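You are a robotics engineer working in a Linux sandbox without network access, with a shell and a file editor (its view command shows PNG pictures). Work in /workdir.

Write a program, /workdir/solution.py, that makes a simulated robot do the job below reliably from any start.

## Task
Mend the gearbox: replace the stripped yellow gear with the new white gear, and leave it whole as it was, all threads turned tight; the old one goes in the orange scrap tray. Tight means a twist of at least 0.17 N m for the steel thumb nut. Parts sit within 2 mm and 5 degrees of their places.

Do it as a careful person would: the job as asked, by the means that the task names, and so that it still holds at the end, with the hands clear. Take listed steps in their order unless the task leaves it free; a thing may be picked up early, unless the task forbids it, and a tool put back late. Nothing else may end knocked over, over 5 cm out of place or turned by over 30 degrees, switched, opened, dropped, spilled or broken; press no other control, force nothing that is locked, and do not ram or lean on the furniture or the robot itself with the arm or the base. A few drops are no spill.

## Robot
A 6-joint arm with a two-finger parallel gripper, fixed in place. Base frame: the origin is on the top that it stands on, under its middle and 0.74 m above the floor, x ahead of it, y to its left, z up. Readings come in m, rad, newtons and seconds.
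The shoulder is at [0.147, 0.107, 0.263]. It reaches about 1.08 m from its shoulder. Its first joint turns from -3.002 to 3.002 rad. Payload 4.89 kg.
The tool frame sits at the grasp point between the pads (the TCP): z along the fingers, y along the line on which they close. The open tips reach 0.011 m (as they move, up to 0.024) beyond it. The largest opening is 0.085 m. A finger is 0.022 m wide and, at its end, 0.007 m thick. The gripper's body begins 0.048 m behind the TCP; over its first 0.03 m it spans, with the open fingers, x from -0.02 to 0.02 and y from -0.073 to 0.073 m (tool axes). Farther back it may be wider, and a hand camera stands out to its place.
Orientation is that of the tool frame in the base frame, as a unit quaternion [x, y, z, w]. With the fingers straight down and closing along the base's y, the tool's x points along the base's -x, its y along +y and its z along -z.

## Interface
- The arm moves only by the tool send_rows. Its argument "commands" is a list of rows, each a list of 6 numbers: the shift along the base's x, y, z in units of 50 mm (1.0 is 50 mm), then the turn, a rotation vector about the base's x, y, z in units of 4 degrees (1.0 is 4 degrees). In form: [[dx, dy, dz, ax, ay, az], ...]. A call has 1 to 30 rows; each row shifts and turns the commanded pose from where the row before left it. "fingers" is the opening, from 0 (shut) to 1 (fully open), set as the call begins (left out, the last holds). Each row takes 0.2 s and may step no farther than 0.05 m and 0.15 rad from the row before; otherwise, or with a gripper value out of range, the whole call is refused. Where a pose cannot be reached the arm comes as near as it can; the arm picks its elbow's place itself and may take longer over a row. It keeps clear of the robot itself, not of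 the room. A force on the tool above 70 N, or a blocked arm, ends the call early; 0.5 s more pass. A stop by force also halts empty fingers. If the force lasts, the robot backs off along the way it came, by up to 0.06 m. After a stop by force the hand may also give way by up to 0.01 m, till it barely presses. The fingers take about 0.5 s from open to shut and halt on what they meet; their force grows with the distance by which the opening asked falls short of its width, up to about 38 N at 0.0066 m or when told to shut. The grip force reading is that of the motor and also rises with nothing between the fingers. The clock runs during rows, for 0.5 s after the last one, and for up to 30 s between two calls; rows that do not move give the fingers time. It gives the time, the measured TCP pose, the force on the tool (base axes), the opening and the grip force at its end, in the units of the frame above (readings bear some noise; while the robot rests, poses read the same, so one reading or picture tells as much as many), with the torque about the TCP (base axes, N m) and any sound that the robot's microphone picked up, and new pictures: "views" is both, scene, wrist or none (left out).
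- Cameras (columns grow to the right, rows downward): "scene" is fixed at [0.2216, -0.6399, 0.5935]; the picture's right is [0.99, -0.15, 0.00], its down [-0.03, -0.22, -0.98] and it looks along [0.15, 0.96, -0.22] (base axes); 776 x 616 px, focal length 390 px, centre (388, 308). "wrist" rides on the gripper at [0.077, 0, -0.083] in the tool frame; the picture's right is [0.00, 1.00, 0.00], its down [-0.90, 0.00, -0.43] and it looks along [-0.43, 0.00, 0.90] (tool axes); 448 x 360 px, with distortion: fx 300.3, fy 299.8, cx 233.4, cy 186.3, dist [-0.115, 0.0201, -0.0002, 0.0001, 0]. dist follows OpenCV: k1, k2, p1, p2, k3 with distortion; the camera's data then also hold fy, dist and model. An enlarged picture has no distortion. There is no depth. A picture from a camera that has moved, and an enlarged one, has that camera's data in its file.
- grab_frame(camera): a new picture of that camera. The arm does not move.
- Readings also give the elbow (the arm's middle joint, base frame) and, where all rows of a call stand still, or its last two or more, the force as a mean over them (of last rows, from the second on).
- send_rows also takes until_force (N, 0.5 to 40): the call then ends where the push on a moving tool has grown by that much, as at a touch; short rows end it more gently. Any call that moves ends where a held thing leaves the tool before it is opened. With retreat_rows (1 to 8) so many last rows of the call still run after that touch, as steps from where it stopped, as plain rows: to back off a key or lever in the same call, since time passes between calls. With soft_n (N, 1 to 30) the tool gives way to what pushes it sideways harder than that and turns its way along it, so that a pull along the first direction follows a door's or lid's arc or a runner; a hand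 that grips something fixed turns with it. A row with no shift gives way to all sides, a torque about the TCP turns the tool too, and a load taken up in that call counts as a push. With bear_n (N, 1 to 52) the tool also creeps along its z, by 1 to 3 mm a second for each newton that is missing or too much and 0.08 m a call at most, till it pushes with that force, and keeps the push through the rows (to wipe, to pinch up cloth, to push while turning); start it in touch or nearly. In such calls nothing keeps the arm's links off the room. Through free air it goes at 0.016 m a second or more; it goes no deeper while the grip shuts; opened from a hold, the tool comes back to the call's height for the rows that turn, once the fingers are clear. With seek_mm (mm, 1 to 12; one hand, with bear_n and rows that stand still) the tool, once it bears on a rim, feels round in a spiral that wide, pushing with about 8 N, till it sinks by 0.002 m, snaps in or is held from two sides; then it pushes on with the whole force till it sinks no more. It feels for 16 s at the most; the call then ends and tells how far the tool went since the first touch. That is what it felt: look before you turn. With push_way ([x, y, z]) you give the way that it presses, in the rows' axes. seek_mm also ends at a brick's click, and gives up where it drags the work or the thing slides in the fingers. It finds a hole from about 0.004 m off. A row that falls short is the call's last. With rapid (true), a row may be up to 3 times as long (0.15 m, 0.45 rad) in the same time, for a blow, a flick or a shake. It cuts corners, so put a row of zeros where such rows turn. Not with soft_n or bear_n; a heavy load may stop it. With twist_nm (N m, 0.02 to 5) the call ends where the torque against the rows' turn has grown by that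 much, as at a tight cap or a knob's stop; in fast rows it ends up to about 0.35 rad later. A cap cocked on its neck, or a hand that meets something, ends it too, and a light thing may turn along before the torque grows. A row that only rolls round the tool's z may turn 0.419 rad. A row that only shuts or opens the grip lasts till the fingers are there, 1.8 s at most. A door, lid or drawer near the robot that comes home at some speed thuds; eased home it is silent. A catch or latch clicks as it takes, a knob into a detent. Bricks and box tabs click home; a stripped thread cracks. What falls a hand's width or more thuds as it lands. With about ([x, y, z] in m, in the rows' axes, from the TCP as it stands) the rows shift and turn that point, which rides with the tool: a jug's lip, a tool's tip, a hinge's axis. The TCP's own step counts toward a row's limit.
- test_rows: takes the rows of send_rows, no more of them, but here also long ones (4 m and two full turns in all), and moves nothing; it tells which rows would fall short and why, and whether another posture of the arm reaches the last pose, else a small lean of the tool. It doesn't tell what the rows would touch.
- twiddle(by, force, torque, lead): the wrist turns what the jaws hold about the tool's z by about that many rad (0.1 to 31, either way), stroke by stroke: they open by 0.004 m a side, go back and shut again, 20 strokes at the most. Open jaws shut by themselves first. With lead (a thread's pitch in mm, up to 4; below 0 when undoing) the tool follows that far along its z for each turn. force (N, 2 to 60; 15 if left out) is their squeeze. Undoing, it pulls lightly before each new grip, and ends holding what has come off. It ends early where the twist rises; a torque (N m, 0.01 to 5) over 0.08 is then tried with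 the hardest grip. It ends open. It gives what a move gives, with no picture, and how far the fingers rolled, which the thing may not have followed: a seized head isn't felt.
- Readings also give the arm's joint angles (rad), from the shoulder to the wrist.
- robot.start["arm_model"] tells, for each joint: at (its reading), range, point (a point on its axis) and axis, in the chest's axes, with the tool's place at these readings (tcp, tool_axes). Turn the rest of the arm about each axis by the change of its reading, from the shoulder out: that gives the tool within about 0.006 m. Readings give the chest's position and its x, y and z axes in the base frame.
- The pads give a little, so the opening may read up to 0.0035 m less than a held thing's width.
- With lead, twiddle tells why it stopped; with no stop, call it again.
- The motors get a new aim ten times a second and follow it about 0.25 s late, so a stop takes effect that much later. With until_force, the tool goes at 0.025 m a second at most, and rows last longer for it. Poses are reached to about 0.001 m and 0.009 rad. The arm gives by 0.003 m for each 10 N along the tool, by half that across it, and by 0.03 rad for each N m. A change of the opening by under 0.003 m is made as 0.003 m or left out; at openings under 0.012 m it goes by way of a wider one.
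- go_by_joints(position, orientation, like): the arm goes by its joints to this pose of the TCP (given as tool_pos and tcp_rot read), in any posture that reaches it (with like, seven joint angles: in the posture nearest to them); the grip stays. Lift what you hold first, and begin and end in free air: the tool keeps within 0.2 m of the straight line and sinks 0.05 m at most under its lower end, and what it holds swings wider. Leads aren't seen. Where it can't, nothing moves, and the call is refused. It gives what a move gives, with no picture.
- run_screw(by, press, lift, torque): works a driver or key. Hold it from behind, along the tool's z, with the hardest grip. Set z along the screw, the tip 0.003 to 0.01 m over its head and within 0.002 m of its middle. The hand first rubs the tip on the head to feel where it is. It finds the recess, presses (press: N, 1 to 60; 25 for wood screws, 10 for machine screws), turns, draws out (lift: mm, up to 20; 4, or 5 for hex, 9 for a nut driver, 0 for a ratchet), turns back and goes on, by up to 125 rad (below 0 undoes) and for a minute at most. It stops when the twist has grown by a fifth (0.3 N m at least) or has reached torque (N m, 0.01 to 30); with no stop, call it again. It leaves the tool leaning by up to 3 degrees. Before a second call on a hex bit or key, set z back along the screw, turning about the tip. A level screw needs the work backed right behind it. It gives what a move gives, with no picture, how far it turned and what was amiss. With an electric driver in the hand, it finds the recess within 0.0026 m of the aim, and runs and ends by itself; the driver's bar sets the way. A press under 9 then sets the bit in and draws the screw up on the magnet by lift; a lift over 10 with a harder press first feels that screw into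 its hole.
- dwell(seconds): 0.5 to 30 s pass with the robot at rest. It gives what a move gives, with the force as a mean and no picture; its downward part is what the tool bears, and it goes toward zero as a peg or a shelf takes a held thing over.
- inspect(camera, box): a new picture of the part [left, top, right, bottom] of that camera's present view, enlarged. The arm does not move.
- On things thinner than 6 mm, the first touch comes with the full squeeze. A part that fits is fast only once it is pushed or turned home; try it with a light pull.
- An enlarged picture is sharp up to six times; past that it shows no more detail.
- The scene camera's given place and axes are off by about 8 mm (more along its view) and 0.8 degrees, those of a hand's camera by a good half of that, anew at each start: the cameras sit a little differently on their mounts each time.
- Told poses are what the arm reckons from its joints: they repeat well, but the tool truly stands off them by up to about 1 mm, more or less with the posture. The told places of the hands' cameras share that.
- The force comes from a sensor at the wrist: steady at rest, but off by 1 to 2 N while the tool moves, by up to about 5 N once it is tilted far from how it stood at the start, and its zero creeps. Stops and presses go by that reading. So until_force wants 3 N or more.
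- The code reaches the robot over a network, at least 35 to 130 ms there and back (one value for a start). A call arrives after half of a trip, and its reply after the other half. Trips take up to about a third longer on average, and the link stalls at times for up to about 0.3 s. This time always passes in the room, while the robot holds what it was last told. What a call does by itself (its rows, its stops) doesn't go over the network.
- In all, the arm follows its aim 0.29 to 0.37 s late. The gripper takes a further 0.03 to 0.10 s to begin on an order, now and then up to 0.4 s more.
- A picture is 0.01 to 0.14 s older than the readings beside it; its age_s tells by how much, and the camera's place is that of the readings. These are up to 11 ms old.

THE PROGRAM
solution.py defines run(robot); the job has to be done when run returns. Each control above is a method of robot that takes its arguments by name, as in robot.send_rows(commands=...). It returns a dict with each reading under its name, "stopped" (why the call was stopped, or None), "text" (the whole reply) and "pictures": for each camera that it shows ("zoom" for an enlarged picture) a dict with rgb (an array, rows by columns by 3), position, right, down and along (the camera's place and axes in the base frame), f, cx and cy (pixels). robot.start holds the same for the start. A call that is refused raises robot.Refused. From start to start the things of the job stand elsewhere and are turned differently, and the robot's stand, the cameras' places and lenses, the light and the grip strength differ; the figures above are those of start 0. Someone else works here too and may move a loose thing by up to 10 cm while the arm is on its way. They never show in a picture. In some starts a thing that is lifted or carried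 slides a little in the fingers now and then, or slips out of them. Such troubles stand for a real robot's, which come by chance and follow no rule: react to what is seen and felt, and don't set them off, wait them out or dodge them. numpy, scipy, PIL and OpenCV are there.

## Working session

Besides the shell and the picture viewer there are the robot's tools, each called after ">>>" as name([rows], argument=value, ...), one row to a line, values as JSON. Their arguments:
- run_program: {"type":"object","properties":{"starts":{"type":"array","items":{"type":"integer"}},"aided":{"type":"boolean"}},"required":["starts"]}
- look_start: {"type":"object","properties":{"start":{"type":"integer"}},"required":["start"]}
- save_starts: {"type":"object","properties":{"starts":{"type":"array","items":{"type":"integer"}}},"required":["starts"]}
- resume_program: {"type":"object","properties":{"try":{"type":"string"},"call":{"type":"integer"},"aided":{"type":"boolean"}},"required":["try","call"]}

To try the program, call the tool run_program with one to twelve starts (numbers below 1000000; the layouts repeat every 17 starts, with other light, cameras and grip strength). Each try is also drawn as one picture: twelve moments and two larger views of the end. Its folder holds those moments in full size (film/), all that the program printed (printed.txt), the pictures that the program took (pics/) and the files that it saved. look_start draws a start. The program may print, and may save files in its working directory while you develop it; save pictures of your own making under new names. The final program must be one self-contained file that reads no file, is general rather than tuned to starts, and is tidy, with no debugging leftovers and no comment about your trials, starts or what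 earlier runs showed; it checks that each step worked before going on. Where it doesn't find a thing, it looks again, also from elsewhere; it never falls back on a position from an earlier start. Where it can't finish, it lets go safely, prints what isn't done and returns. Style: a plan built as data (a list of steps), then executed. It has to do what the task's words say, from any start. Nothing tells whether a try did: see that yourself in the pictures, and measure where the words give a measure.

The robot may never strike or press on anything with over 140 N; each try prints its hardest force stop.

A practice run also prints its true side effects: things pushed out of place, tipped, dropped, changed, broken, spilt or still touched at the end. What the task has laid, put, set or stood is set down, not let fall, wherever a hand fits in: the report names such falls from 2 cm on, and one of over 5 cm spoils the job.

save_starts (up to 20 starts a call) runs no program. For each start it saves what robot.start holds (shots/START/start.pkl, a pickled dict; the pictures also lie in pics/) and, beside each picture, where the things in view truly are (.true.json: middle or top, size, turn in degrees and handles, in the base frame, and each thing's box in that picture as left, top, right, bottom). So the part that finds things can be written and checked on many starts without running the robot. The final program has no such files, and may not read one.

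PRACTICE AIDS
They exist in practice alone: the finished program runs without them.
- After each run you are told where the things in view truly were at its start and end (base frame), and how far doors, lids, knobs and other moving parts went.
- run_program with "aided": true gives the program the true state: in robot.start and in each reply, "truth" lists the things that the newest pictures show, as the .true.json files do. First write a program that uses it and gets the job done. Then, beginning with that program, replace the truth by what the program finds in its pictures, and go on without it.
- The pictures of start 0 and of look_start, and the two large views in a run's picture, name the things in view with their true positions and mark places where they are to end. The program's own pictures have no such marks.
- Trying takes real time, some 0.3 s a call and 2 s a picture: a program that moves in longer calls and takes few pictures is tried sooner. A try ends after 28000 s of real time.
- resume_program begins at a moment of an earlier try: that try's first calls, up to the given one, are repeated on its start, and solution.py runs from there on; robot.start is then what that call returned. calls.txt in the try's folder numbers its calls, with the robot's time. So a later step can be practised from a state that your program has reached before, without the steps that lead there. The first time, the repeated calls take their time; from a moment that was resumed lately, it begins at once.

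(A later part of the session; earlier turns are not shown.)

```bash
cd /workdir; cat src/p0_head.py src/p3_arm.py
```

```text
"""Mend the gearbox: strip it down, swap the yellow gear for the white one, build it up again.

Lengths are in millimetres and angles in radians; a pose is a 4 x 4 matrix in the base frame.
"""
from collections import namedtuple
from dataclasses import dataclass
from operator import itemgetter

import cv2
import numpy as np
from scipy.optimize import least_squares
from scipy.spatial.transform import Rotation

UP = np.array([0.0, 0.0, 1.0])


# ---------------------------------------------------------------- poses

def pose(place=(0, 0, 0), turn=(0, 0, 0)):
    """The pose with this origin and this rotation vector."""
    matrix = np.eye(4)
    matrix[:3, :3] = Rotation.from_rotvec(turn).as_matrix()
    matrix[:3, 3] = place
    return matrix


def level(x=0.0, y=0.0, z=0.0, yaw=0.0):
    return pose((x, y, z), (0, 0, yaw))


def inverse(matrix):
    return np.linalg.inv(matrix)


def mapped(matrix, points):
    return np.asarray(points, float) @ matrix[:3, :3].T + matrix[:3, 3]


def yaw_of(matrix):
    return np.arctan2(matrix[1, 0], matrix[0, 0])


def tilt_of(matrix):
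    return np.arccos(np.clip(matrix[2, 2], -1, 1))


def wrapped(angle, period=2 * np.pi):
    return (angle + period / 2) % period - period / 2


def apart(one, other):
    """The level distance between the origins of two poses."""
    return np.linalg.norm(one[:2, 3] - other[:2, 3])


def lifted(matrix, rise):
    return level(z=rise) @ matrix


def turn_between(start, end):
    """The rotation vector, in the base's axes, that turns one pose into the other."""
    return Rotation.from_matrix(end[:3, :3] @ start[:3, :3].T).as_rotvec()


# ---------------------------------------------------------------- the arm and its camera

DOWN = np.diag([-1.0, 1.0, -1.0, 1.0])      # turns an upright pose into a tool pose with the fingers down, and back
TRAVEL = 137.0                              # at this height the tool and what it holds clear all on the board
FULL_OPENING = 85.0
WRIST_RANGE = 2.95


class Mishap(Exception):
    """Something didn't go as meant; the step can be tried afresh."""


class Stuck(Exception):
    """The job can't go on."""


def hand_yaw(tool):
    return yaw_of(tool @ DOWN)


def azimuth(matrix):
    return np.arctan2(matrix[1, 3], matrix[0, 3])


def tip_reach(opening):
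    """How far the fingertips stand out beyond the TCP: the fingers swing on 57 mm links."""
    return np.sqrt(57.15 ** 2 - (opening / 2 - 4.9) ** 2) - 33.35


def hand_points(opening):
    """Points on the outside of the hand, its camera and the wrist, in the tool frame."""
    half = opening / 2
    layers = [(11, half, tip_reach(opening)), (11, half + 8, tip_reach(opening)), (11, half + 13, 0),
              (14, half + 24, -20), (20, half + 32, -48), (20, half / 2, -48)]
    points = [(x, side * y, z) for width, y, z in layers for x in (-width, 0, width) for side in (-1, 1)]
    points += [(x, y, -60) for x in (60, 80, 100) for y in (-22, 0, 22)]
    return np.vstack([points, ring(-110, 62, points=12)[:, :3]])


def clearance(points, bodies):
    """The least distance from the points to the bodies or to anything under them."""
    least = np.inf
    for place, solids in bodies:
        local = mapped(inverse(place), points)
        for solid in solids:
            offset = local - solid.middle
            beyond = np.column_stack([np.abs(offset[:, :2]), offset[:, 2]]) - solid.half
            if solid.round:
                beyond = np.column_stack([np.linalg.norm(offset[:, :2], axis=1) - solid.half[0], beyond[:, 2]])
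            least = min(least, (np.linalg.norm(np.maximum(beyond, 0), axis=1) + np.minimum(beyond.max(1), 0)).min())
    return least


class Arm:
    def __init__(self, robot):
        self.robot = robot
        self.reading = robot.start
        self.aim = self.tool        # the commanded pose
        self.held = None
        self.mount = np.eye(4)
        self.lens = View(robot.start['pictures']['wrist'], self.mount)
        self.camera = inverse(self.tool) @ self.lens.told

    @property
    def tool(self):
        return pose(1000 * np.array(self.reading['tool_pos']), Rotation.from_quat(self.reading['tcp_rot']).as_rotvec())

    @property
    def opening(self):
        return 1000 * self.reading['gripper_width']

    def check_hold(self):
        if self.held and self.opening < self.held.width - 5:
            part, self.held = self.held, None
            raise Mishap(f'the {part.name} slipped out of the fingers')

    def follow(self, poses, **options):
        """Run through the poses, one a row; true if the arm was stopped on the way."""
        for start in range(0, len(poses), 30):
            rows = []
            for target in poses[start:start + 30]:
                shift, turn = target[:3, 3] - self.aim[:3, 3], turn_between(self.aim, target)
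                rows.append([*(shift / 50).tolist(), *(np.degrees(turn) / 4).tolist()])
                self.aim = target
            self.reading = self.robot.send_rows(commands=rows, **options)
            if self.reading['stopped']:
                self.aim = self.tool
                break
        self.check_hold()
        return bool(self.reading['stopped'])

    def wrist_angle(self, target):
        """About where the last joint would stand with the tool at the target."""
        swing = wrapped(azimuth(target) - azimuth(self.aim))
        return wrapped(self.reading['joint angles'][-1] + swing - hand_yaw(target) + hand_yaw(self.aim))

    def move(self, target, step=35.0):
        """Go straight to the target through free air, turning the way that the wrist allows."""
        start = self.aim
        spin = self.reading['joint angles'][-1] + wrapped(azimuth(target) - azimuth(start)) - self.wrist_angle(target)
        shift, lean = target[:3, 3] - start[:3, 3], turn_between(start, level(yaw=-spin) @ target)
        count = int(1.3 * max(np.linalg.norm(shift) / step, (abs(spin) + np.linalg.norm(lean)) / 0.14)) + 2
        paces = np.minimum(np.minimum(np.arange(count), np.arange(count)[::-1]) + 1, 1 + count / 6)
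        poses = []
        for share in np.cumsum(paces) / paces.sum():
            poses.append(level(yaw=share * spin) @ pose(turn=share * lean) @ start)
            poses[-1][:3, 3] = start[:3, 3] + share * shift
        if self.follow(poses + [target]):
            raise Mishap(f'the arm was stopped: {self.reading["stopped"]}')
        drift = inverse(self.aim) @ self.tool
        self.aim = self.aim @ pose(0.3 * drift[:3, 3], 0.3 * turn_between(np.eye(4), drift))

    def feel(self, target, step, force):
        """Creep to a target that is turned like the tool; true if it met this force on the way."""
        start = self.aim
        shift, turn = target[:3, 3] - start[:3, 3], turn_between(start, target)
        count = int(max(np.linalg.norm(shift) / step, np.linalg.norm(turn) / 0.05)) + 1
        shares = np.arange(1, count + 1) / count
        poses = [pose(start[:3, 3] + share * shift, share * turn) @ pose(-start[:3, 3]) @ start for share in shares]
        return self.follow(poses + [target], until_force=force)

    def rise(self, height=TRAVEL, step=25.0):
        if self.aim[2, 3] < height - 3:
            self.move(lifted(self.aim, height - self.aim[2, 3]), step)

    def travel(self, target):
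        """Up, across and down to the target."""
        height = max(TRAVEL, target[2, 3])
        self.rise(height)
        above = lifted(target, height - target[2, 3])
        self.move(above, 25.0 if self.held else 40.0)
        if height > target[2, 3] + 0.5:
            self.move(target, 25.0)

    def swing(self, target):
        """Go round the base to the target, high above the tables."""
        self.rise(target[2, 3])
        start = self.aim
        turn = wrapped(azimuth(target) - azimuth(start))
        count = int(abs(turn) / 0.6)
        for share in np.arange(1, count + 1) / (count + 1):
            self.move(level(yaw=(share - 1) * turn) @ target, 45.0)
        self.move(target, 45.0)

    def set_fingers(self, opening):
        self.held = None
        self.follow([self.aim] * 4, fingers=min(1.0, opening / FULL_OPENING))

    def twiddle(self, **options):
        self.reading = self.robot.twiddle(**options)
        self.aim = self.tool
        return self.reading['stopped'] or ''

    def gaze(self, point, distance, yaw, lean):
        """The tool pose, at this yaw and lean, from which the camera has the point in the middle of its picture."""
        tool = level(yaw=yaw) @ pose(turn=(0, lean, 0)) @ DOWN
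        tool[:3, 3] = np.asarray(point) - mapped(tool @ self.camera, distance * UP)
        return tool

    def view(self, picture):
        half = self.opening / 2
        fingers = [block(0, side * (half + 12), -60, tip_reach(self.opening), 11.5, 12.5) for side in (-1, 1)]
        return View(picture, self.mount, [(self.tool, fingers)])

    def look(self):
        return self.view(self.robot.grab_frame(camera='wrist')['pictures']['wrist'])

    def zoom(self, point, radius):
        """An enlarged picture of all within the radius of a point."""
        lens = self.lens
        lens.told, lens.mount = self.tool @ self.camera, self.mount
        share = np.clip(2 * radius * lens.focal[1] / np.linalg.norm(point - lens.frame[:3, 3]) / lens.size[1], 1 / 6, 1)
        size = np.rint(share * lens.size)
        corner = np.clip(np.rint(lens.project(point) - size / 2), 0, lens.size - size)
        box = [int(value) for value in (*corner, *(corner + size))]
        return self.view(self.robot.inspect(camera='wrist', box=box)['pictures']['zoom'])
```

```bash
cd /workdir; cat src/p4_job.py
```

```text
# ---------------------------------------------------------------- the job

TIP_GAP = 2.0           # fingertips stay this far above the underside of what they grip
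MARGIN = 14.0           # the fingers come down this much wider than the part
PITCH = 1.0             # of the thumb nuts' thread
TIGHT = 0.24            # N m
MAP_CELL, MAP_CELLS = 2.0, 200
ATTEMPTS = 6


def grip_height(part):
    return TIP_GAP + (1.0 if part.threaded else 0.0) + tip_reach(part.width)


class Job:
    def __init__(self, robot):
        self.robot = robot
        self.arm = Arm(robot)
        self.housing = None                 # its pose; the origin is on the table under its middle
        self.bench = None                   # the housing's pose at the outset, which the board's map is drawn in
        self.facing = 0.0                   # the hand's usual yaw in the housing: 0 or pi
        self.seated = [YELLOW, *STACK]
        self.loose = {}                     # the pose where each loose part was last seen
        self.tray = None
        self.board = None                   # for each cell of the map, whether it is bare board
        self.backdrop = []                  # what may stand behind the board

    # ---- what is where

    def place_of(self, part):
        return self.housing @ part.seat if part in self.seated else self.loose.get(part)

    def bodies(self, without=None):
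        parts = [part for part in (*self.seated, *self.loose) if part is not without]
        bodies = [(self.housing, HOUSING.solids)] + [(self.place_of(part), part.shape.solids) for part in parts]
        return bodies + ([] if self.tray is None else [(self.tray, TRAY.solids)])

    def over(self, place, yaw=None):
        """The tool at travel height above a pose, at its usual yaw unless one is given."""
        yaw = yaw_of(self.housing) + self.facing if yaw is None else yaw
        return level(place[0, 3], place[1, 3], TRAVEL, yaw) @ DOWN

    def overview(self, x, y=-20.0, yaw=0.0):
        """A picture from high above this point of the board."""
        point = mapped(self.bench, (x, y, BOARD_TOP))
        self.arm.travel(self.arm.gaze(point, 340, yaw_of(self.bench) + self.facing + yaw, 0.2))
        return self.arm.look()

    def overviews(self, near=None):
        """Pictures of the whole board, beginning near a pose, and then again from other sides."""
        stations = [(0.0, -20.0), (220.0, -20.0), (-220.0, -20.0)]
        if near is not None:
            x, y, _ = mapped(inverse(self.bench), near[:3, 3])
            stations.insert(0, (np.clip(x, -260, 260), np.clip(y, -140, 20)))
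        for x, y in stations:
            yield mapped(self.bench, (x, y, 0)), self.overview(x, y)
        for x in (0.0, 220.0, -220.0):
            yield mapped(self.bench, (x, -60, 0)), self.overview(x, -60.0, np.pi / 2)

    def find_housing(self):
        """Measure the housing's pose from where the hand is; look further afield if it has been moved."""
        arm = self.arm
        for attempt in range(4):
            view = self.overview(0.0, yaw=0.5 * (attempt - 2)) if attempt > 1 else arm.look()
            if arm.held:
                view.bodies.append((arm.tool @ DOWN @ level(z=-grip_height(arm.held)), arm.held.shape.solids))
            reach, span = (12, 0.14) if attempt == 0 else (130, np.pi / 2)
            place = search(view, HOUSING, self.housing, reach, turns(HOUSING, 1.0, span), 1.0)[0][1]
            stack = [(place @ part.seat, part.shape.solids) for part in self.seated]
            place = fit([view], HOUSING, place, bodies=stack)
            score = view.agreement(HOUSING, place, stack)
            dev('housing', self, view, HOUSING, place, score)
            if score > 0.5:
                moved, self.housing = apart(place, self.housing), place
                return attempt < 2 and moved < 12
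        raise Stuck('the gearbox is not to be seen')

    def come_over(self, part):
        """Bring the hand above a part's seat, measuring the housing afresh on the way."""
        ahead = np.cos(self.facing)
        station = level(ahead * min(ahead * part.seat[0, 3], -11))      # from here the camera sees the near end too
        for _ in range(4):
            self.arm.travel(self.over(self.housing @ station))
            if self.find_housing():
                return self.arm.travel(self.over(self.housing @ part.seat))
        raise Stuck('the gearbox does not stay in one place')

    def examine(self, part, guess, reach, thorough=False):
        """The part's pose if an enlarged picture shows it near the guess, or else None."""
        view = self.arm.zoom(mapped(guess, part.rim * UP), radius_of(part.shape) + reach + 4)
        bodies = self.bodies(without=part)
        guesses = [guess, guess @ level(yaw=np.pi)] if part is COVER and thorough else [guess]
        score, place = max((pin_down(view, part, each, reach, bodies=bodies) for each in guesses), key=first)
        if score > 0.35:
            loose_score, loose_place = pin_down(view, part, place, 1.5, FREE, bodies)
            if loose_score > score + 0.12:
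                score, place = loose_score, loose_place
        if thorough and score < part.sure + 0.15:
            heights = np.arange(max(0.0, guess[2, 3] - 28), guess[2, 3] + 35, 14)
            score, place = max([(score, place)] + [hunt(view, part, each, heights) for each in guesses], key=first)
        dev('examine ' + part.name, self, view, part.shape, place, score)
        return place if score > part.sure else None

    def sits(self, part):
        """Whether the part is on its seat, seen with the hand above it."""
        seat = self.housing @ part.seat
        place = self.examine(part, seat, 4)
        return (place is not None and np.linalg.norm(place[:3, 3] - seat[:3, 3]) < 1.5 and tilt_of(place) < 0.07
                and (part is not COVER or abs(wrapped(yaw_of(place) - yaw_of(seat))) < 0.05))

    def look_for(self, part):
        """Search the board, and the gearbox too, for a loose part."""
        for centre, view in self.overviews(self.loose.get(part)):
            taken = [mapped(self.place_of(other), other.rim * UP)
                     for other in (*self.seated, *self.loose) if other is not part and other is not COVER]
            spots = spot_parts(view, part, centre, (BOARD_TOP, 45, 80), taken)
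            dev('spots ' + part.name, self, view, part.rough, spots[0], 0)
            for spot in spots[:3]:
                place = self.examine(part, spot, 12, thorough=True)
                if place is not None:
                    self.loose[part] = place
                    return
        raise Stuck(f'the {part.name} is not to be seen')

    def locate(self, part):
        """Come above a part and measure its pose there."""
        if part in self.seated:
            self.come_over(part)
            if self.sits(part):
                return self.housing @ part.seat
            self.loose[part] = self.place_of(part)
            self.seated.remove(part)
        for searched in (False, True, True):
            if searched:
                self.look_for(part)
            guess = self.loose[part]
            self.arm.travel(self.over(guess, hand_yaw(self.grip_pose(part, guess))))
            place = self.examine(part, guess, 10, thorough=searched)
            if place is not None:
                self.loose[part] = place
                return place
        raise Stuck(f'the {part.name} is not to be seen from near by')

    def in_hand(self):
        """The held part's pose in the tool frame."""
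        arm, part = self.arm, self.arm.held
        guess = arm.tool @ DOWN @ level(z=-grip_height(part), yaw=self.facing)
        view = arm.zoom(mapped(guess, part.rim * UP), min(radius_of(part.shape), 45) + 8)
        score, place = max((pin_down(view, part, lifted(guess, -drop), 7, FREE) for drop in (0, 3)), key=first)
        if score < part.sure + 0.1:
            heights = guess[2, 3] - np.array([0, 5])
            score, place = max((score, place), hunt(view, part, guess, heights, 8, 0.3), key=first)
        dev('in hand ' + part.name, self, view, part.shape, place, score)
        return inverse(arm.tool) @ place if score > part.sure else None

    # ---- taking and laying down

    def grip_pose(self, part, place):
        """The tool pose that grips a part square on, turned so that the hand has room."""
        usual = yaw_of(self.housing) + self.facing
        if part is COVER:
            yaws = self.facing + np.radians([0, -4, 4, -8, 8])
        else:
            yaws = usual - yaw_of(place) + np.radians(np.arange(0, 360, 15))
        obstacles, points = self.bodies(without=part) + self.backdrop, hand_points(part.width + MARGIN)

        def merit(tool):
            if abs(self.arm.wrist_angle(tool)) > WRIST_RANGE:
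                return -np.inf
            turned = abs(wrapped(hand_yaw(tool) - (yaw_of(place) + self.facing if part is COVER else usual)))
            room = min(clearance(mapped(tool, points), obstacles), 8.0)
            return room - turned * (100 if part is COVER else 1) - 40 * abs(tool[2, 1])

        return max((place @ level(z=grip_height(part), yaw=yaw) @ DOWN for yaw in yaws), key=merit)

    def forget(self, part):
        self.loose.pop(part, None)
        if part in self.seated:
            self.seated.remove(part)

    def close_in(self, tool):
        """Bring the open fingers down round a part."""
        self.arm.travel(tool @ level(z=-30))
        if self.arm.feel(tool, 4, 8):
            raise Mishap('the fingers met something on their way down')

    def take(self, part):
        """Find a part, grip it and lift it clear."""
        arm = self.arm
        place = self.locate(part)
        arm.set_fingers(part.width + MARGIN)
        stud = self.stud_under(part, place)
        if stud:
            self.unscrew(part, stud, place[2, 3])
        else:
            seated = place @ level(z=grip_height(part), yaw=self.facing) @ DOWN
            self.close_in(seated if part in self.seated else self.grip_pose(part, place))
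            arm.set_fingers(0)
        if abs(arm.opening - part.width) > 3:
            raise Mishap(f'the fingers missed the {part.name}')
        dev('gripped ' + part.name, self)
        arm.held = part
        self.forget(part)
        self.loose[part] = place
        arm.rise(step=12.0)
        del self.loose[part]

    def free_spot(self, part, avoid):
        """The pose nearest to the gearbox where the part lies on bare board, with room for the fingers round it."""
        half = np.array([max(radius_of(part.shape), 15) + 8, part.width / 2 + 8])
        bare = cv2.erode(self.board.astype(np.uint8), np.ones(2 * (half[::-1] / MAP_CELL).astype(int) + 1))
        grid = [(x, y) for x in range(-280, 281, 10) for y in range(-200, 201, 10)
                if bare[int(y / MAP_CELL) + MAP_CELLS, int(x / MAP_CELL) + MAP_CELLS]]
        spots = [self.bench @ level(x, y, BOARD_TOP) for x, y in grid]
        outline = oblong(0, half[0], half[1] + 20, 6, 0)[:, :3]
        points = np.vstack([outline, mapped(level(z=grip_height(part), yaw=self.facing) @ DOWN,
                                            hand_points(part.width + MARGIN))])
        obstacles = self.bodies(without=part) + self.backdrop + [(spot, [drum(0, 0, 30, 30)]) for spot in avoid]
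        for spot in sorted(spots, key=lambda spot: apart(spot, self.housing @ part.seat)):
            if clearance(np.vstack([mapped(spot, points), spot[:3, 3]]), obstacles) > 16:
                return spot
        raise Stuck(f'there is no room on the board for the {part.name}')

    def set_down(self, part, spot):
        """Lower the held part on to a spot and let go; false, and still holding it, if something lies there."""
        arm = self.arm
        tool = spot @ level(z=grip_height(part), yaw=self.facing) @ DOWN
        arm.travel(lifted(tool, 36))
        if arm.feel(lifted(tool, 10), 4, 8) or not arm.feel(lifted(tool, -4), 1, 4):
            return False
        dev('touch %.1f ' % (arm.tool[2, 3] - tool[2, 3]) + part.name, self)
        arm.set_fingers(part.width + 10)
        self.loose[part] = spot
        arm.rise()
        return True

    def lay_aside(self, part):
        avoid = []
        while not self.set_down(part, spot := self.free_spot(part, avoid)):
            avoid.append(spot)

    # ---- shafts and threads

    def stud_under(self, part, place):
        """The nut's seat if this part is a nut that stands on a stud."""
        seats = [nut for nut in (FIRST_NUT, SECOND_NUT) if apart(self.housing @ nut.seat, place) < 4]
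        return seats[0] if part.threaded and seats and place[2, 3] > 70 else None

    def grip_nut(self, stud, height):
        """Bring the open fingers round a nut whose underside is at this height on the stud."""
        self.come_over(stud)
        self.close_in(self.housing @ level(stud.seat[0, 3], 0, height + grip_height(stud), self.facing) @ DOWN)

    def unscrew(self, part, stud, height):
        for _ in range(6):
            self.grip_nut(stud, height)
            reason = self.arm.twiddle(by=-15, force=30, lead=-PITCH)
            dev('undo', self)
            if self.arm.reading['finger_force'] > 5 and abs(self.arm.opening - part.width) < 3:
                return
            height = min(height + PITCH * 15 / (2 * np.pi), part.entry - 3)
            if part in self.seated:
                self.seated.remove(part)
            self.loose[part] = self.housing @ level(stud.seat[0, 3], 0, height)
        raise Mishap(f'the {part.name} did not come off ({reason})')

    def screw_tight(self, part, height):
        """Turn a nut that rests on its stud, with its underside at this height, until it is tight."""
        for _ in range(6):
            reason = self.arm.twiddle(by=15, force=20, lead=PITCH, torque=TIGHT)
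            dev('do up', self)
            if 'twist' in reason:
                return
            height = max(height - PITCH * 15 / (2 * np.pi), part.seat[2, 3])
            self.loose[part] = self.housing @ level(part.seat[0, 3], 0, height)
            self.grip_nut(part, height)
        raise Mishap(f'the {part.name} did not come tight')

    def slide_on(self, part, tool):
        """Slide the held part down its shaft, to where the tool has this pose; true if it got there."""
        arm = self.arm
        depth = part.entry - part.seat[2, 3]
        arm.move(lifted(tool, depth + 6), 10.0)
        goal = lifted(tool, 6.5) if part.threaded else tool
        for push in range(6):
            ahead = lifted(arm.aim, goal[2, 3] - arm.aim[2, 3])
            mouth = lifted(ahead, depth - 6)
            if arm.aim[2, 3] < mouth[2, 3] + 1 or part.threaded or not arm.feel(mouth, 1, 6 + push):
                arm.feel(lifted(ahead, -4), 1 if depth < 20 else 2, 6 + push)
            dev('push %d %.1f ' % (push, arm.tool[2, 3] - goal[2, 3]) + part.name, self)
            if arm.tool[2, 3] < goal[2, 3] + 1.2:
                return bool(arm.reading['stopped'])
        return False

    def put_on(self, part):
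        """Put the held part on its seat and let go of it, or for a nut, rest it on its stud; true if that worked."""
        arm = self.arm
        for _ in range(3):
            self.come_over(part)
            held = self.in_hand()
            if held is None or tilt_of(DOWN @ held) > 0.045 or abs(held[0, 3]) > 7:
                return False
            twist = 0.0 if part.threaded else wrapped(yaw_of(DOWN @ held) + self.facing, part.shape.period)
            tool = self.housing @ part.seat @ level(yaw=self.facing - twist) @ DOWN @ pose(-held[:3, 3])
            if self.slide_on(part, tool):
                return True
            arm.rise(step=10.0)
        return False

    # ---- the steps of the plan

    def find_gearbox(self):
        arm = self.arm
        scene = View(self.robot.start['pictures']['scene'], np.eye(4))
        patches = [np.median(scene.on_level(pixels, BOARD_TOP), axis=0)
                   for pixels in blobs(tints(scene.image)['green'], 800)[:3]]
        points = [point for point in patches if 300 < np.linalg.norm(point[:2]) < 900]
        points += list(polar(550, np.radians([0, -45, -90, -135, 45, 90, 135]), BOARD_TOP, 0)[:, :3])
        arm.rise(370)
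        arm.set_fingers(FULL_OPENING)
        for point in points:
            arm.swing(arm.gaze(point, 460, np.arctan2(point[1], point[0]), 0.3))
            view = arm.look()
            self.housing = spot_gearbox(view)
            if self.housing is not None:
                dev('gearbox', self, view, GEARBOX, self.housing, 0)
                self.facing = 0.0 if abs(wrapped(yaw_of(self.housing) - azimuth(self.housing))) < np.pi / 2 else np.pi
                return
        raise Stuck('the gearbox is not to be seen')

    def learn_camera(self):
        arm, yaw = self.arm, yaw_of(self.housing) + self.facing
        arm.move(lifted(self.over(self.housing), arm.aim[2, 3] - TRAVEL))
        views = []
        for turn, lean, height in ((0, 0.45, 170), (0, -0.35, 155), (-1.5, 0, 150), (1.5, 0, 150), (0, 0, 150)):
            arm.move(level(*self.housing[:2, 3], height, yaw + turn) @ pose(turn=(0, lean, 0)) @ DOWN)
            views.append(arm.look())
        mount, housing = calibrate(views, self.housing)
        for view in views:
            dev('calibrate', self, view, GEARBOX, housing, view.agreement(GEARBOX, housing))
        if min(view.agreement(GEARBOX, housing) for view in views) < 0.6:
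            self.find_gearbox()
            raise Mishap('the views of the gearbox did not agree')
        arm.mount, self.housing, self.bench = mount, housing, housing

    def survey_board(self):
        x, y = np.meshgrid(*[np.arange(-MAP_CELLS, MAP_CELLS + 1) * MAP_CELL] * 2)
        points = mapped(self.bench, np.column_stack([x.ravel(), y.ravel(), np.full(x.size, BOARD_TOP)]))
        bare, green = np.zeros(x.shape, bool), None
        for count, (_, view) in enumerate(self.overviews(), 1):
            colours = chroma(view.plan(self.bench, BOARD_TOP, MAP_CELLS, MAP_CELL))
            seen = view.shows(points).reshape(x.shape)
            if green is None:
                green = np.median(colours[seen & (np.abs(x) < 140) & (np.abs(y) < 110)], axis=0)
            bare |= seen & (np.linalg.norm(colours - green, axis=2) < 0.03)
            if self.tray is None:
                self.tray = spot_tray(view)
            if count >= 3 and self.tray is not None:
                break
        else:
            raise Stuck('the scrap tray is not to be seen')
        dev('tray', self, view, TRAY, self.tray, view.agreement(TRAY, self.tray))
        self.board = cv2.morphologyEx(bare.astype(np.uint8), cv2.MORPH_CLOSE, np.ones((3, 3))) > 0
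        columns, rows = blobs(self.board, 1)[0].T
        self.backdrop = [(self.bench, [block(0, y[rows, columns].max() + 110, 0, 300, 500, 100)])]

    def remove(self, part):
        self.take(part)
        self.lay_aside(part)
        place = self.examine(part, self.loose[part], 8)
        if place is None:
            raise Mishap(f'the {part.name} does not lie where it was put')
        self.loose[part] = place

    def scrap(self, part):
        arm = self.arm
        self.take(part)
        arm.travel(self.over(self.tray))
        views = (view for _, view in self.overviews(self.tray))
        while (tray := spot_tray(view := arm.look())) is None:
            if next(views, None) is None:
                raise Stuck('the scrap tray is not to be seen')
        self.tray = tray
        dev('tray', self, view, TRAY, self.tray, view.agreement(TRAY, self.tray))
        yaw = yaw_of(self.housing) + wrapped(yaw_of(tray) - yaw_of(self.housing), np.pi / 2)
        spot = level(*tray[:2, 3], TRAY_FLOOR, yaw)
        if not self.set_down(part, spot):
            self.lay_aside(part)
            raise Mishap('something is in the way in the tray')
        if self.examine(part, spot, 10) is None:
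            raise Mishap(f'the {part.name} does not lie in the tray')

    def install(self, part):
        arm = self.arm
        self.take(part)
        if not self.put_on(part):
            self.lay_aside(part)
            raise Mishap(f'the {part.name} did not go on')
        if part.threaded:
            arm.held = None
            self.loose[part] = lifted(self.housing @ part.seat, 6.5)
            self.screw_tight(part, part.seat[2, 3] + 6.5)
        arm.set_fingers(part.width + 12)
        self.loose[part] = self.housing @ part.seat
        self.come_over(part)
        if not self.sits(part):
            raise Mishap(f'the {part.name} is not seated')
        del self.loose[part]
        self.seated.append(part)

    def withdraw(self):
        self.arm.rise(260)
        self.arm.set_fingers(FULL_OPENING)

    # ---- when a step goes wrong

    def recover(self, part):
        """Get the hand empty and clear, ready for another go."""
        arm = self.arm
        if arm.held:
            self.lay_aside(arm.held)
        elif part is not None:
            if self.place_of(part) is None:
                self.loose[part] = level(*arm.aim[:2, 3], BOARD_TOP, yaw_of(self.housing))
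            arm.set_fingers(part.width + MARGIN)
        arm.rise()

    def carry_out(self, action, part):
        for attempt in range(ATTEMPTS):
            try:
                if attempt:
                    self.recover(part)
                return action(self) if part is None else action(self, part)
            except Mishap as mishap:
                print(f'{mishap}; trying again')
                dev('mishap', self)
        raise Stuck('it kept going wrong')


def make_plan():
    """The steps in their order: what each is called, what does it, and the part that it is about."""
    plan = [('find the gearbox', Job.find_gearbox, None),
            ('measure the wrist camera on it', Job.learn_camera, None),
            ('map the board and find the scrap tray', Job.survey_board, None),
            (f'find the {WHITE.name}', Job.look_for, WHITE)]
    plan += [(f'take the {part.name} off', Job.remove, part) for part in reversed(STACK)]
    plan += [(f'put the {YELLOW.name} in the scrap tray', Job.scrap, YELLOW)]
    plan += [(f'put the {part.name} on', Job.install, part) for part in (WHITE, *STACK)]
    return plan + [('draw the hand back', Job.withdraw, None)]


def run(robot):
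    job, plan = Job(robot), make_plan()
    for index, (name, action, part) in enumerate(plan):
        try:
            dev('step ' + name, job)
            job.carry_out(action, part)
        except (Stuck, robot.Refused) as trouble:
            print(f'Gave up: {trouble}. Not done: ' + '; '.join(step[0] for step in plan[index:]))
            try:
                job.recover(None)
            except (Mishap, Stuck, robot.Refused) as further:
                print(f'The hand could not be drawn back: {further}')
            return
    print('The gearbox is mended.')
```

```bash
cd /workdir; cat src/p1_shapes.py src/p2_vision.py
```

```text
# ---------------------------------------------------------------- what things look like

# edges: rows of x, y, z and the heading of the edge's normal; period: the turn after which it looks the same
Shape = namedtuple('Shape', 'edges solids period')
# an upright box, or the cylinder inside it
Solid = namedtuple('Solid', 'middle half round')


def block(x, y, low, high, half_x, half_y):
    return Solid(np.array([x, y, (low + high) / 2]), np.array([half_x, half_y, (high - low) / 2]), False)


def drum(x, low, high, radius):
    return block(x, 0, low, high, radius, radius)._replace(round=True)


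def polar(radius, angle, z, heading, x=0.0, y=0.0):
    return np.column_stack(np.broadcast_arrays(x + radius * np.cos(angle), y + radius * np.sin(angle), z, heading))


def ring(z, radius, x=0.0, y=0.0, points=None):
    angle = np.linspace(0, 2 * np.pi, points or int(12 + 5 * radius), endpoint=False)
    return polar(radius, angle, z, angle, x, y)


def oblong(z, half_x, half_y, gap=3.0, corner=3.0):
    along, across = (np.linspace(corner - half, half - corner, int(2 * half / gap)) for half in (half_x, half_y))
    sides = [(along, side * half_y, z, np.pi / 2) for side in (-1, 1)]
    sides += [(side * half_x, across, z, 0.0) for side in (-1, 1)]
    return np.vstack([np.column_stack(np.broadcast_arrays(*side)) for side in sides])


def teeth(z, count, tip, flanks):
    """Teeth round a wheel; each flank point is given by its radius, half the tooth's width there and its slant."""
    angle = (np.arange(count) + 0.375) * 2 * np.pi / count
    rows = [polar(tip, angle, z, angle)]
    for radius, half, slant in flanks:
        rows += [polar(radius, angle + side * half / radius, z, angle + side * slant) for side in (-1, 1)]
    return np.vstack(rows)


def radius_of(shape):
    return np.linalg.norm(shape.edges[:, :2], axis=1).max()


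def joined(pieces):
    """One shape out of pairs of an unturned pose and a shape."""
    edges = [shape.edges + np.append(place[:3, 3], 0) for place, shape in pieces]
    solids = [solid._replace(middle=solid.middle + place[:3, 3]) for place, shape in pieces for solid in shape.solids]
    return Shape(np.vstack(edges), solids, 2 * np.pi)


@dataclass(eq=False)
class Part:
    name: str
    shape: Shape            # with all its fine edges, and its origin in the middle of its underside
    rough: Shape            # with the edges that show from afar
    tint: str
    width: float            # between the pads
    rim: float              # the top of the side that is gripped
    seat: np.ndarray        # its pose in the housing
    entry: float            # the top of the shaft or stud that it is slid on to
    sure: float             # the score from which it counts as seen
    threaded: bool = False


def gear(name, tint, count, hub, x, z, entry, top=None):
    pitch = count / 2
    top = [ring(18, 3.3, points=40)] if top is None else top
    wheel = teeth(8, count, pitch + 1, [(pitch - 0.5, 0.92, 1.23), (pitch + 0.3, 0.65, 1.23)])
    solids = [drum(0, 0, 8, pitch - 0.5)] + [drum(0, 0, height, radius) for height, radius in hub]
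    return Part(name, Shape(np.vstack([wheel, *top]), solids, 2 * np.pi / count),
                Shape(np.vstack([ring(8, pitch), *top]), solids, 0), tint, count - 1, 8, level(x, 0, z), entry, 0.5)


def thumb_nut(name, x):
    bore, solids = ring(14, 3.35, points=50), [drum(0, 0, 14, 12)]
    knurl = teeth(14, 28, 12.35, [(12.0, 0.6, 0.9)])
    return Part(name, Shape(np.vstack([knurl, bore]), solids, 2 * np.pi / 28),
                Shape(np.vstack([ring(14, 12), bore]), solids, 0), 'grey', 24, 14, level(x, 0, 86), 97, 0.68, True)


def output_disc():
    plain = Shape(np.vstack([ring(9, 16.8), ring(9, 5.1)]), [drum(0, 0, 9, 17)], 0)
    holes = [ring(9, 1.0, x, y, 8) for x, y, _, _ in ring(9, 12, points=8)]
    return Part('red disc', Shape(np.vstack([plain.edges, *holes]), plain.solids, np.pi / 4), plain,
                'red', 34, 9, level(19, 0, 87), 95, 0.68)


def gear_cover():
    holes = [ring(8, radius, x) for x, radius in ((-60, 3.45), (-11, 3.45), (19, 7.3), (60, 3.45))]
    shape = Shape(np.vstack([oblong(8, 74, 15, 2, 1), *holes]), [block(0, 0, 0, 8, 74, 15)], 2 * np.pi)
    return Part('blue cover', shape, shape, 'blue', 30, 8, level(0, 0, 78), 97, 0.65)


def bare_housing():
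    screws = [ring(16.3, 2.0, x, y, 30) for x in (-86, 86) for y in (-31, 31)]
    screws += [ring(39.6, 2.35, -41, y, 30) for y in (-12, 12)]
    pins = [(-60, 97, 2.0), (-11, 85, 1.5), (19, 90, 1.5), (60, 97, 2.0)]
    edges = [oblong(14.7, 95.7, 41.7, 4), oblong(38.7, 75.5, 30.4, 4), *screws]
    edges += [ring(top, radius, x, points=24) for x, top, radius in pins]
    solids = [block(0, 0, 8, 14.7, 95.7, 41.7), block(0, 0, 8, 38.7, 75.5, 30.4), drum(-41, 39, 49, 7)]
    solids += [drum(x, 39, top, 3) for x, top, _ in pins] + [drum(x, 39, 78, 6.5) for x in (-60, 60)]
    return Shape(np.vstack(edges), solids, 2 * np.pi)


YELLOW = gear('yellow gear', 'yellow', 48, [(18, 7.5)], -11, 41, 85)
WHITE = gear('white gear', 'grey', 48, [(18, 7.5)], -11, 41, 85)
BLACK = gear('black gear', 'grey', 46, [(18, 8.5)], 19, 50, 90)
ALUMINIUM = gear('aluminium gear', 'grey', 44, [(18, 10.5)], -11, 59, 85)
STEEL = gear('steel gear', 'grey', 40, [(18.5, 7), (27, 4.5)], 19, 68, 90, [ring(18.5, 6.9), ring(27, 3.55)])
COVER = gear_cover()
FIRST_NUT, SECOND_NUT = thumb_nut('first thumb nut', -60), thumb_nut('second thumb nut', 60)
DISC = output_disc()
STACK = [BLACK, ALUMINIUM, STEEL, COVER, FIRST_NUT, SECOND_NUT, DISC]     # above the stripped gear, from below

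HOUSING = bare_housing()
GEARBOX = joined([(level(), HOUSING)] + [(part.seat, part.rough) for part in (COVER, FIRST_NUT, SECOND_NUT, DISC)]
                 + [(part.seat, Shape(np.zeros((0, 4)), part.shape.solids, 0))
                    for part in (YELLOW, BLACK, ALUMINIUM, STEEL)])
TRAY = Shape(np.vstack([oblong(34, 55, 50, 3, 12), oblong(34, 52, 47, 3, 12)]),
             [block(x, 0, 8, 34, 1.5, 50) for x in (-53.5, 53.5)] + [block(0, y, 8, 34, 55, 1.5) for y in (-48.5, 48.5)],
             np.pi)
BOARD_TOP, TRAY_FLOOR = 8.0, 12.0


# ---------------------------------------------------------------- seeing

first = itemgetter(0)


def edge_flow(image):
    """Each pixel's edge direction as the cosine and sine of twice its angle, fading out where there is no edge."""
    smooth = cv2.GaussianBlur(image, (0, 0), 0.8)
    right, down = (cv2.Sobel(smooth, cv2.CV_32F, *order, scale=0.125) for order in ((1, 0), (0, 1)))
    power = (right ** 2 + down ** 2).sum(2, keepdims=True)
    flow = np.dstack([(right ** 2 - down ** 2).sum(2), 2 * (right * down).sum(2)])
    return flow / (power + np.float32(4 + 6 * np.percentile(power, 30)))


def sample(image, pixels):
    pixels = pixels.astype(np.float32)
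    return cv2.remap(image, pixels[..., 0], pixels[..., 1], cv2.INTER_CUBIC, borderMode=cv2.BORDER_REPLICATE)


def hidden(points, eye, bodies):
    """Which points the eye can't see for the bodies, given as pairs of a pose and its solids."""
    covered = np.zeros(len(points), bool)
    for place, solids in bodies:
        start = mapped(inverse(place), points)
        way = mapped(inverse(place), eye) - start + 1e-6
        way /= np.linalg.norm(way, axis=1, keepdims=True)
        for solid in solids:
            offset = start - solid.middle
            faces = np.stack([(side * solid.half - offset) / way for side in (-1, 1)])
            enter, leave = np.maximum(faces.min(0).max(1), 0), faces.max(0).min(1)
            if solid.round:
                slope = (way[:, :2] ** 2).sum(1)
                nearest = -(offset[:, :2] * way[:, :2]).sum(1) / slope
                outside = ((offset[:, :2] ** 2).sum(1) - solid.half[0] ** 2) / slope
                span = np.sqrt(np.maximum(nearest ** 2 - outside, 0))
                enter, leave = np.maximum(enter, nearest - span), np.minimum(leave, nearest + span)
            covered |= leave - enter > 0.5
    return covered


class View:
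    """A picture with its camera. The mount is the camera's true pose within the told one."""

    def __init__(self, picture, mount, bodies=()):
        axes = np.array([picture['right'], picture['down'], picture['along']]).T
        self.told = pose(1000 * np.array(picture['position']), Rotation.from_matrix(axes).as_rotvec())
        self.mount = mount
        self.bodies = list(bodies)
        self.rgb = np.asarray(picture['rgb'])
        self.size = np.array(self.rgb.shape[1::-1])
        self.focal = np.array([picture['f'], picture.get('fy', picture['f'])])
        self.centre = np.array([picture['cx'], picture['cy']]) - 0.5
        self.bend = np.array(picture.get('dist', np.zeros(5)), float)
        self.image = cv2.GaussianBlur(self.rgb.astype(np.float32), (0, 0), 0.6)
        self.flow = edge_flow(self.rgb.astype(np.float32))

    @property
    def frame(self):
        return self.told @ self.mount

    def project(self, points):
        local = mapped(inverse(self.frame), points)
        flat = local[..., :2] / np.maximum(local[..., 2:], 1.0)
        square = np.minimum((flat ** 2).sum(-1, keepdims=True), 2.0)
        return flat * (1 + self.bend[0] * square + self.bend[1] * square ** 2) * self.focal + self.centre

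    def on_level(self, pixels, z):
        """The points of height z that these pixels show."""
        lens = np.array([[self.focal[0], 0, self.centre[0]], [0, self.focal[1], self.centre[1]], [0, 0, 1]])
        flat = cv2.undistortPoints(np.array(pixels, float).reshape(-1, 1, 2), lens, self.bend)[:, 0]
        rays = np.column_stack([flat, np.ones(len(flat))]) @ self.frame[:3, :3].T
        return self.frame[:3, 3] + rays * (z - self.frame[2, 3]) / np.minimum(rays[:, 2:], -1e-3)

    def shows(self, points, bodies=()):
        pixels = self.project(points)
        inside = ((pixels > 3) & (pixels < self.size - 4)).all(1)
        return inside & ~hidden(points, self.frame[:3, 3], self.bodies + list(bodies))

    def plan(self, place, z, cells, grain):
        """The picture as seen square on to the plane of height z in a pose, with its origin in the middle."""
        x, y = np.meshgrid(*[np.arange(-cells, cells + 1) * grain] * 2)
        pixels = self.project(mapped(place, np.dstack([x, y, np.full_like(x, z)])))
        stride = np.linalg.norm(pixels[cells, cells] - pixels[cells, cells + 1])
        return sample(cv2.GaussianBlur(self.image, (0, 0), min(0.4 * stride, 5)), pixels)

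    def outline(self, shape, place, bodies=()):
        """The edges of a shape that are in sight, and their normals in the picture."""
        edges = shape.edges[self.shows(mapped(place, shape.edges[:, :3]), [(place, shape.solids), *bodies])]
        points = edges[:, :3]
        ahead = points + polar(0.1, edges[:, 3] + np.pi / 2, 0, 0)[:, :3]
        along = self.project(mapped(place, ahead)) - self.project(mapped(place, points))
        return points, along[:, ::-1] * (1, -1) / np.linalg.norm(along, axis=1, keepdims=True)

    def agreement(self, shape, place, bodies=()):
        """How well the picture's edges follow a shape: near 0 by chance, 1 at best."""
        points, normals = self.outline(shape, place, bodies)
        if len(points) < 20:
            return 0.0
        flow = sample(self.flow, self.project(mapped(place, points))[None])[0]
        doubled = np.column_stack([normals[:, 0] ** 2 - normals[:, 1] ** 2, 2 * normals.prod(1)])
        return float((flow * doubled).sum(1).mean())

    def match(self, shape, place, span, bodies=()):
        """For each edge point in sight, the picture's edge within span pixels: point, pixel, normal and weight."""
        points, normals = self.outline(shape, place, bodies)
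        if not len(points):
            return points, normals, normals, np.zeros(0)
        pixels = self.project(mapped(place, points))
        steps = np.arange(-span - 1, span + 1.01, 0.5)
        line = pixels[:, None] + normals[:, None] * steps[:, None]
        profile = sum(sample(self.image, line + side * normals[:, None, ::-1] * (1, -1)) for side in (-0.7, 0, 0.7))
        slope, steps = np.linalg.norm(profile[:, 2:] - profile[:, :-2], axis=2) / 3, steps[1:-1]
        best = np.clip((slope * np.exp(-0.5 * (steps / span) ** 2)).argmax(1), 1, len(steps) - 2)
        before, peak, after = (slope[np.arange(len(points)), best + k] for k in (-1, 0, 1))
        offset = steps[best] + 0.5 * np.clip(0.5 * (before - after) / np.minimum(before - 2 * peak + after, -1e-6), -1, 1)
        return points, pixels + normals * offset[:, None], normals, np.clip((peak - 2) / 10, 0, 1)


def misfit(view, matches, place):
    points, pixels, normals, weights = matches
    return ((view.project(mapped(place, points)) - pixels) * normals).sum(1) * weights


def search(view, shape, guess, reach, yaws, grain, count=1):
    """Slide and turn a shape in the plane of its guessed pose; the best poses with their scores, best first."""
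    half = int(radius_of(shape) / grain) + 1
    spread = int(reach / grain)
    heights = np.unique(shape.edges[:, 2])
    flows = [edge_flow(view.plan(guess, z, half + spread, grain)) for z in heights]
    scores = np.zeros((len(yaws), 2 * spread + 1, 2 * spread + 1), np.float32)
    for score, yaw in zip(scores, yaws):
        for z, flow in zip(heights, flows):
            edges = shape.edges[shape.edges[:, 2] == z]
            cells = np.rint(mapped(level(yaw=yaw), edges[:, :3]) / grain).astype(int) + half
            stamp = np.zeros((2 * half + 1, 2 * half + 1, 2), np.float32)
            np.add.at(stamp, (cells[:, 1], cells[:, 0]), polar(1, 2 * (edges[:, 3] + yaw), 0, 0)[:, :2])
            score += cv2.matchTemplate(flow, stamp, cv2.TM_CCORR) / len(shape.edges)
    best, turn, found = scores.max(0), scores.argmax(0), []
    for _ in range(count):
        row, column = np.unravel_index(best.argmax(), best.shape)
        shift = level((column - spread) * grain, (row - spread) * grain, 0, yaws[turn[row, column]])
        found.append((float(best[row, column]), guess @ shift))
        cv2.circle(best, (int(column), int(row)), int(10 / grain), -1, -1)
    return found


FLAT = (10, 10, 0, 0, 0, 1)          # how far a fit may move x, y, z and turn about each of them
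FREE = (10, 10, 5, 0.3, 0.3, 1)


def fit(views, shape, place, slack=FLAT, spans=(3, 2, 1.5), bodies=()):
    """The pose near this one at which the shape lies best on the edges of all views."""
    slack = np.array(slack, float)
    free = slack > 0

    def moved(values):
        change = np.zeros(6)
        change[free] = values * slack[free]
        return place @ pose(change[:3], change[3:])

    def errors(values):
        return np.concatenate([values] + [misfit(view, each, moved(values)) for view, each in zip(views, matches)])

    values = np.zeros(free.sum())
    for span in spans:
        matches = [view.match(shape, moved(values), span, bodies) for view in views]
        values = least_squares(errors, values, loss='cauchy', f_scale=span / 3, max_nfev=10).x
    return moved(values)


def turns(shape, grain, span=2 * np.pi):
    """Yaws within a span that cover the ways in which a shape can lie, as finely as the grain asks."""
    span = min(span, shape.period)
    count = int(span * radius_of(shape) / (1.8 * grain)) + 1
    return (np.arange(count) - count // 2) * span / count


def tints(colours):
    """For each tint, which of these colours have it."""
    red, green, blue = np.moveaxis(colours + 5.0, -1, 0)
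    found = {'red': red > 1.6 * green, 'blue': (blue > 2.1 * red) & (blue > 1.25 * green)}
    found['yellow'] = (red > 1.6 * blue) & ~found['red']
    found['grey'] = ~(found['red'] | found['blue'] | found['yellow'])
    found['orange'] = (red > 1.4 * green) & (green > 1.15 * blue)
    found['green'] = (green > 1.15 * red) & (green > 1.02 * blue) & (green < 2.2 * red)
    return found


def chroma(colours):
    return colours / (colours.sum(-1, keepdims=True) + 1e-3)


def blobs(mask, least):
    """The pixels of each patch in a mask that has at least so many, largest first."""
    count, labels = cv2.connectedComponents(mask.astype(np.uint8))
    sizes = np.bincount(labels.ravel())
    order = sorted(range(1, count), key=lambda label: -sizes[label])
    return [np.argwhere(labels == label)[:, ::-1] for label in order if sizes[label] >= least]


def has_tint(view, part, place):
    """Whether the picture has the part's colour where its top face would be."""
    points = mapped(place, ring(part.rim, 0.4 * part.width)[:, :3])
    return bool(tints(np.median(sample(view.image, view.project(points)[None])[0], axis=0))[part.tint])


def pin_down(view, part, guess, reach, slack=FLAT, bodies=()):
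    """The score and exact pose of a part that lies within reach of the guess and in about its plane."""
    grain = max(0.3, radius_of(part.shape) / 100)
    yaws = turns(part.shape, grain, 0.3 if part is COVER else 1.0)
    place = search(view, part.shape, guess, reach, yaws, grain)[0][1]
    place = fit([view], part.shape, place, slack, bodies=bodies)
    score = view.agreement(part.shape, place, bodies)
    return (score if has_tint(view, part, place) else score / 2), place


def hunt(view, part, guess, heights, reach=12, most_lean=0.6, bodies=()):
    """Like pin_down, for a part that may lean and may lie at any of the heights along the guess's line of sight."""
    eye, top = view.frame[:3, 3], mapped(guess, part.rim * UP)
    steps = np.arange(-4, 5) * 0.15
    leans = [(x, y, 0) for x in steps for y in steps if np.hypot(x, y) <= most_lean + 0.01]
    grain = max(1.0, radius_of(part.rough) / 50)
    starts = [pose(eye + (top - eye) * (z + part.rim - eye[2]) / (top[2] - eye[2]), lean)
              @ level(z=-part.rim, yaw=yaw_of(guess)) for z in heights for lean in leans]
    tries = [search(view, part.rough, start, reach, turns(part.rough, grain, 0.15), grain)[0] for start in starts]
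    found = []
    for _, place in sorted(tries, key=first, reverse=True)[:8]:
        place = fit([view], part.rough, place, FREE, (8, 6, 4), bodies)
        for _ in range(2):
            score, place = pin_down(view, part, place, 1.5, FREE, bodies)
        found.append((score, place))
    return max(found, key=first)


def spot_parts(view, part, centre, heights, taken):
    """Poses near the centre where the part may lie, likeliest first, leaving out the points that are taken."""
    grain = max(1.2, radius_of(part.rough) / 35)
    tries = []
    for z in heights:
        tries += search(view, part.rough, level(*centre[:2], z), 230, turns(part.rough, grain), grain, 12)
    tries = [(score + 0.3 * has_tint(view, part, place), place) for score, place in tries]
    eye, spots = view.frame[:3, 3], []
    sights = [(point - eye) / np.linalg.norm(point - eye) for point in taken]
    for _, place in sorted(tries, key=first, reverse=True):
        top = mapped(place, part.rim * UP)
        sight = (top - eye) / np.linalg.norm(top - eye)
        if view.shows(top[None])[0] and all(np.linalg.norm(sight - other) > 0.025 for other in sights):
            sights.append(sight)
            spots.append(place)
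    return spots


def spot_gearbox(view):
    """The gearbox's pose if the picture shows it, found by its blue cover with the red disc on it."""
    colours = tints(view.image)
    mask = cv2.morphologyEx((colours['blue'] | colours['red']).astype(np.uint8), cv2.MORPH_CLOSE, np.ones((3, 3)))
    found = []
    for pixels in blobs(mask, 150)[:6]:
        points = view.on_level(pixels, COVER.seat[2, 3] + COVER.rim)[:, :2]
        axis = np.linalg.eigh(np.cov(points.T))[1][:, 1]
        for side in (-1, 1):
            guess = level(*points.mean(0), 0, np.arctan2(side * axis[1], side * axis[0]))
            score, place = search(view, GEARBOX, guess, 35, np.radians(np.arange(-7.5, 8, 1.5)), 1.5)[0]
            if score > 0.3 and has_tint(view, DISC, place @ DISC.seat):
                found.append((score, place))
    return max(found, key=first)[1] if found else None


def spot_tray(view):
    """The scrap tray's pose if the picture shows it."""
    for pixels in blobs(tints(view.image)['orange'], 1500)[:2]:
        guess = level(*view.on_level(pixels, 25).mean(0)[:2])
        score, place = search(view, TRAY, guess, 30, turns(TRAY, 1.5), 1.5)[0]
        if score > 0.25:
            return fit([view], TRAY, place)
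    return None


def calibrate(views, guess):
    """The wrist camera's mount and the pose of the whole gearbox, from views of it from several sides."""
    marks = (DISC, FIRST_NUT, SECOND_NUT)
    points = np.array([part.seat[:3, 3] + part.rim * UP for part in marks])
    spots = []
    for view in views:
        near = search(view, GEARBOX, guess, 25, np.radians([-3, -1.5, 0, 1.5, 3]), 1.0)[0][1]
        found = [search(view, part.rough, near @ part.seat, 8, [0], 0.4)[0] for part in marks]
        pixels = view.project([mapped(place, part.rim * UP) for part, (_, place) in zip(marks, found)])
        spots.append((points, pixels, np.array([[score > 0.3] for score, _ in found])))
    slack = np.array([5, 5, 5, 0.01, 0.01, 0.01, 20, 20, 0.2, 0.1])

    def adopt(values):
        change = values * slack
        for view in views:
            view.mount = pose(change[:3], change[3:6])
        return guess @ level(*change[6:])

    def spot_errors(values):
        place = adopt(values)
        return np.concatenate([values] + [((view.project(mapped(place, points)) - pixels) * seen).ravel()
                                          for view, (points, pixels, seen) in zip(views, spots)])

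    def edge_errors(values):
        place = adopt(values)
        return np.concatenate([3 * values] + [misfit(view, each, place) for view, each in zip(views, matches)])

    values = least_squares(spot_errors, np.zeros(10), loss='soft_l1').x
    for span in (3, 2, 2, 1.5):
        matches = [view.match(GEARBOX, adopt(values), span) for view in views]
        values = least_squares(edge_errors, values, loss='cauchy', f_scale=span / 3, max_nfev=10).x
    place = adopt(values)
    return views[0].mount, place
```

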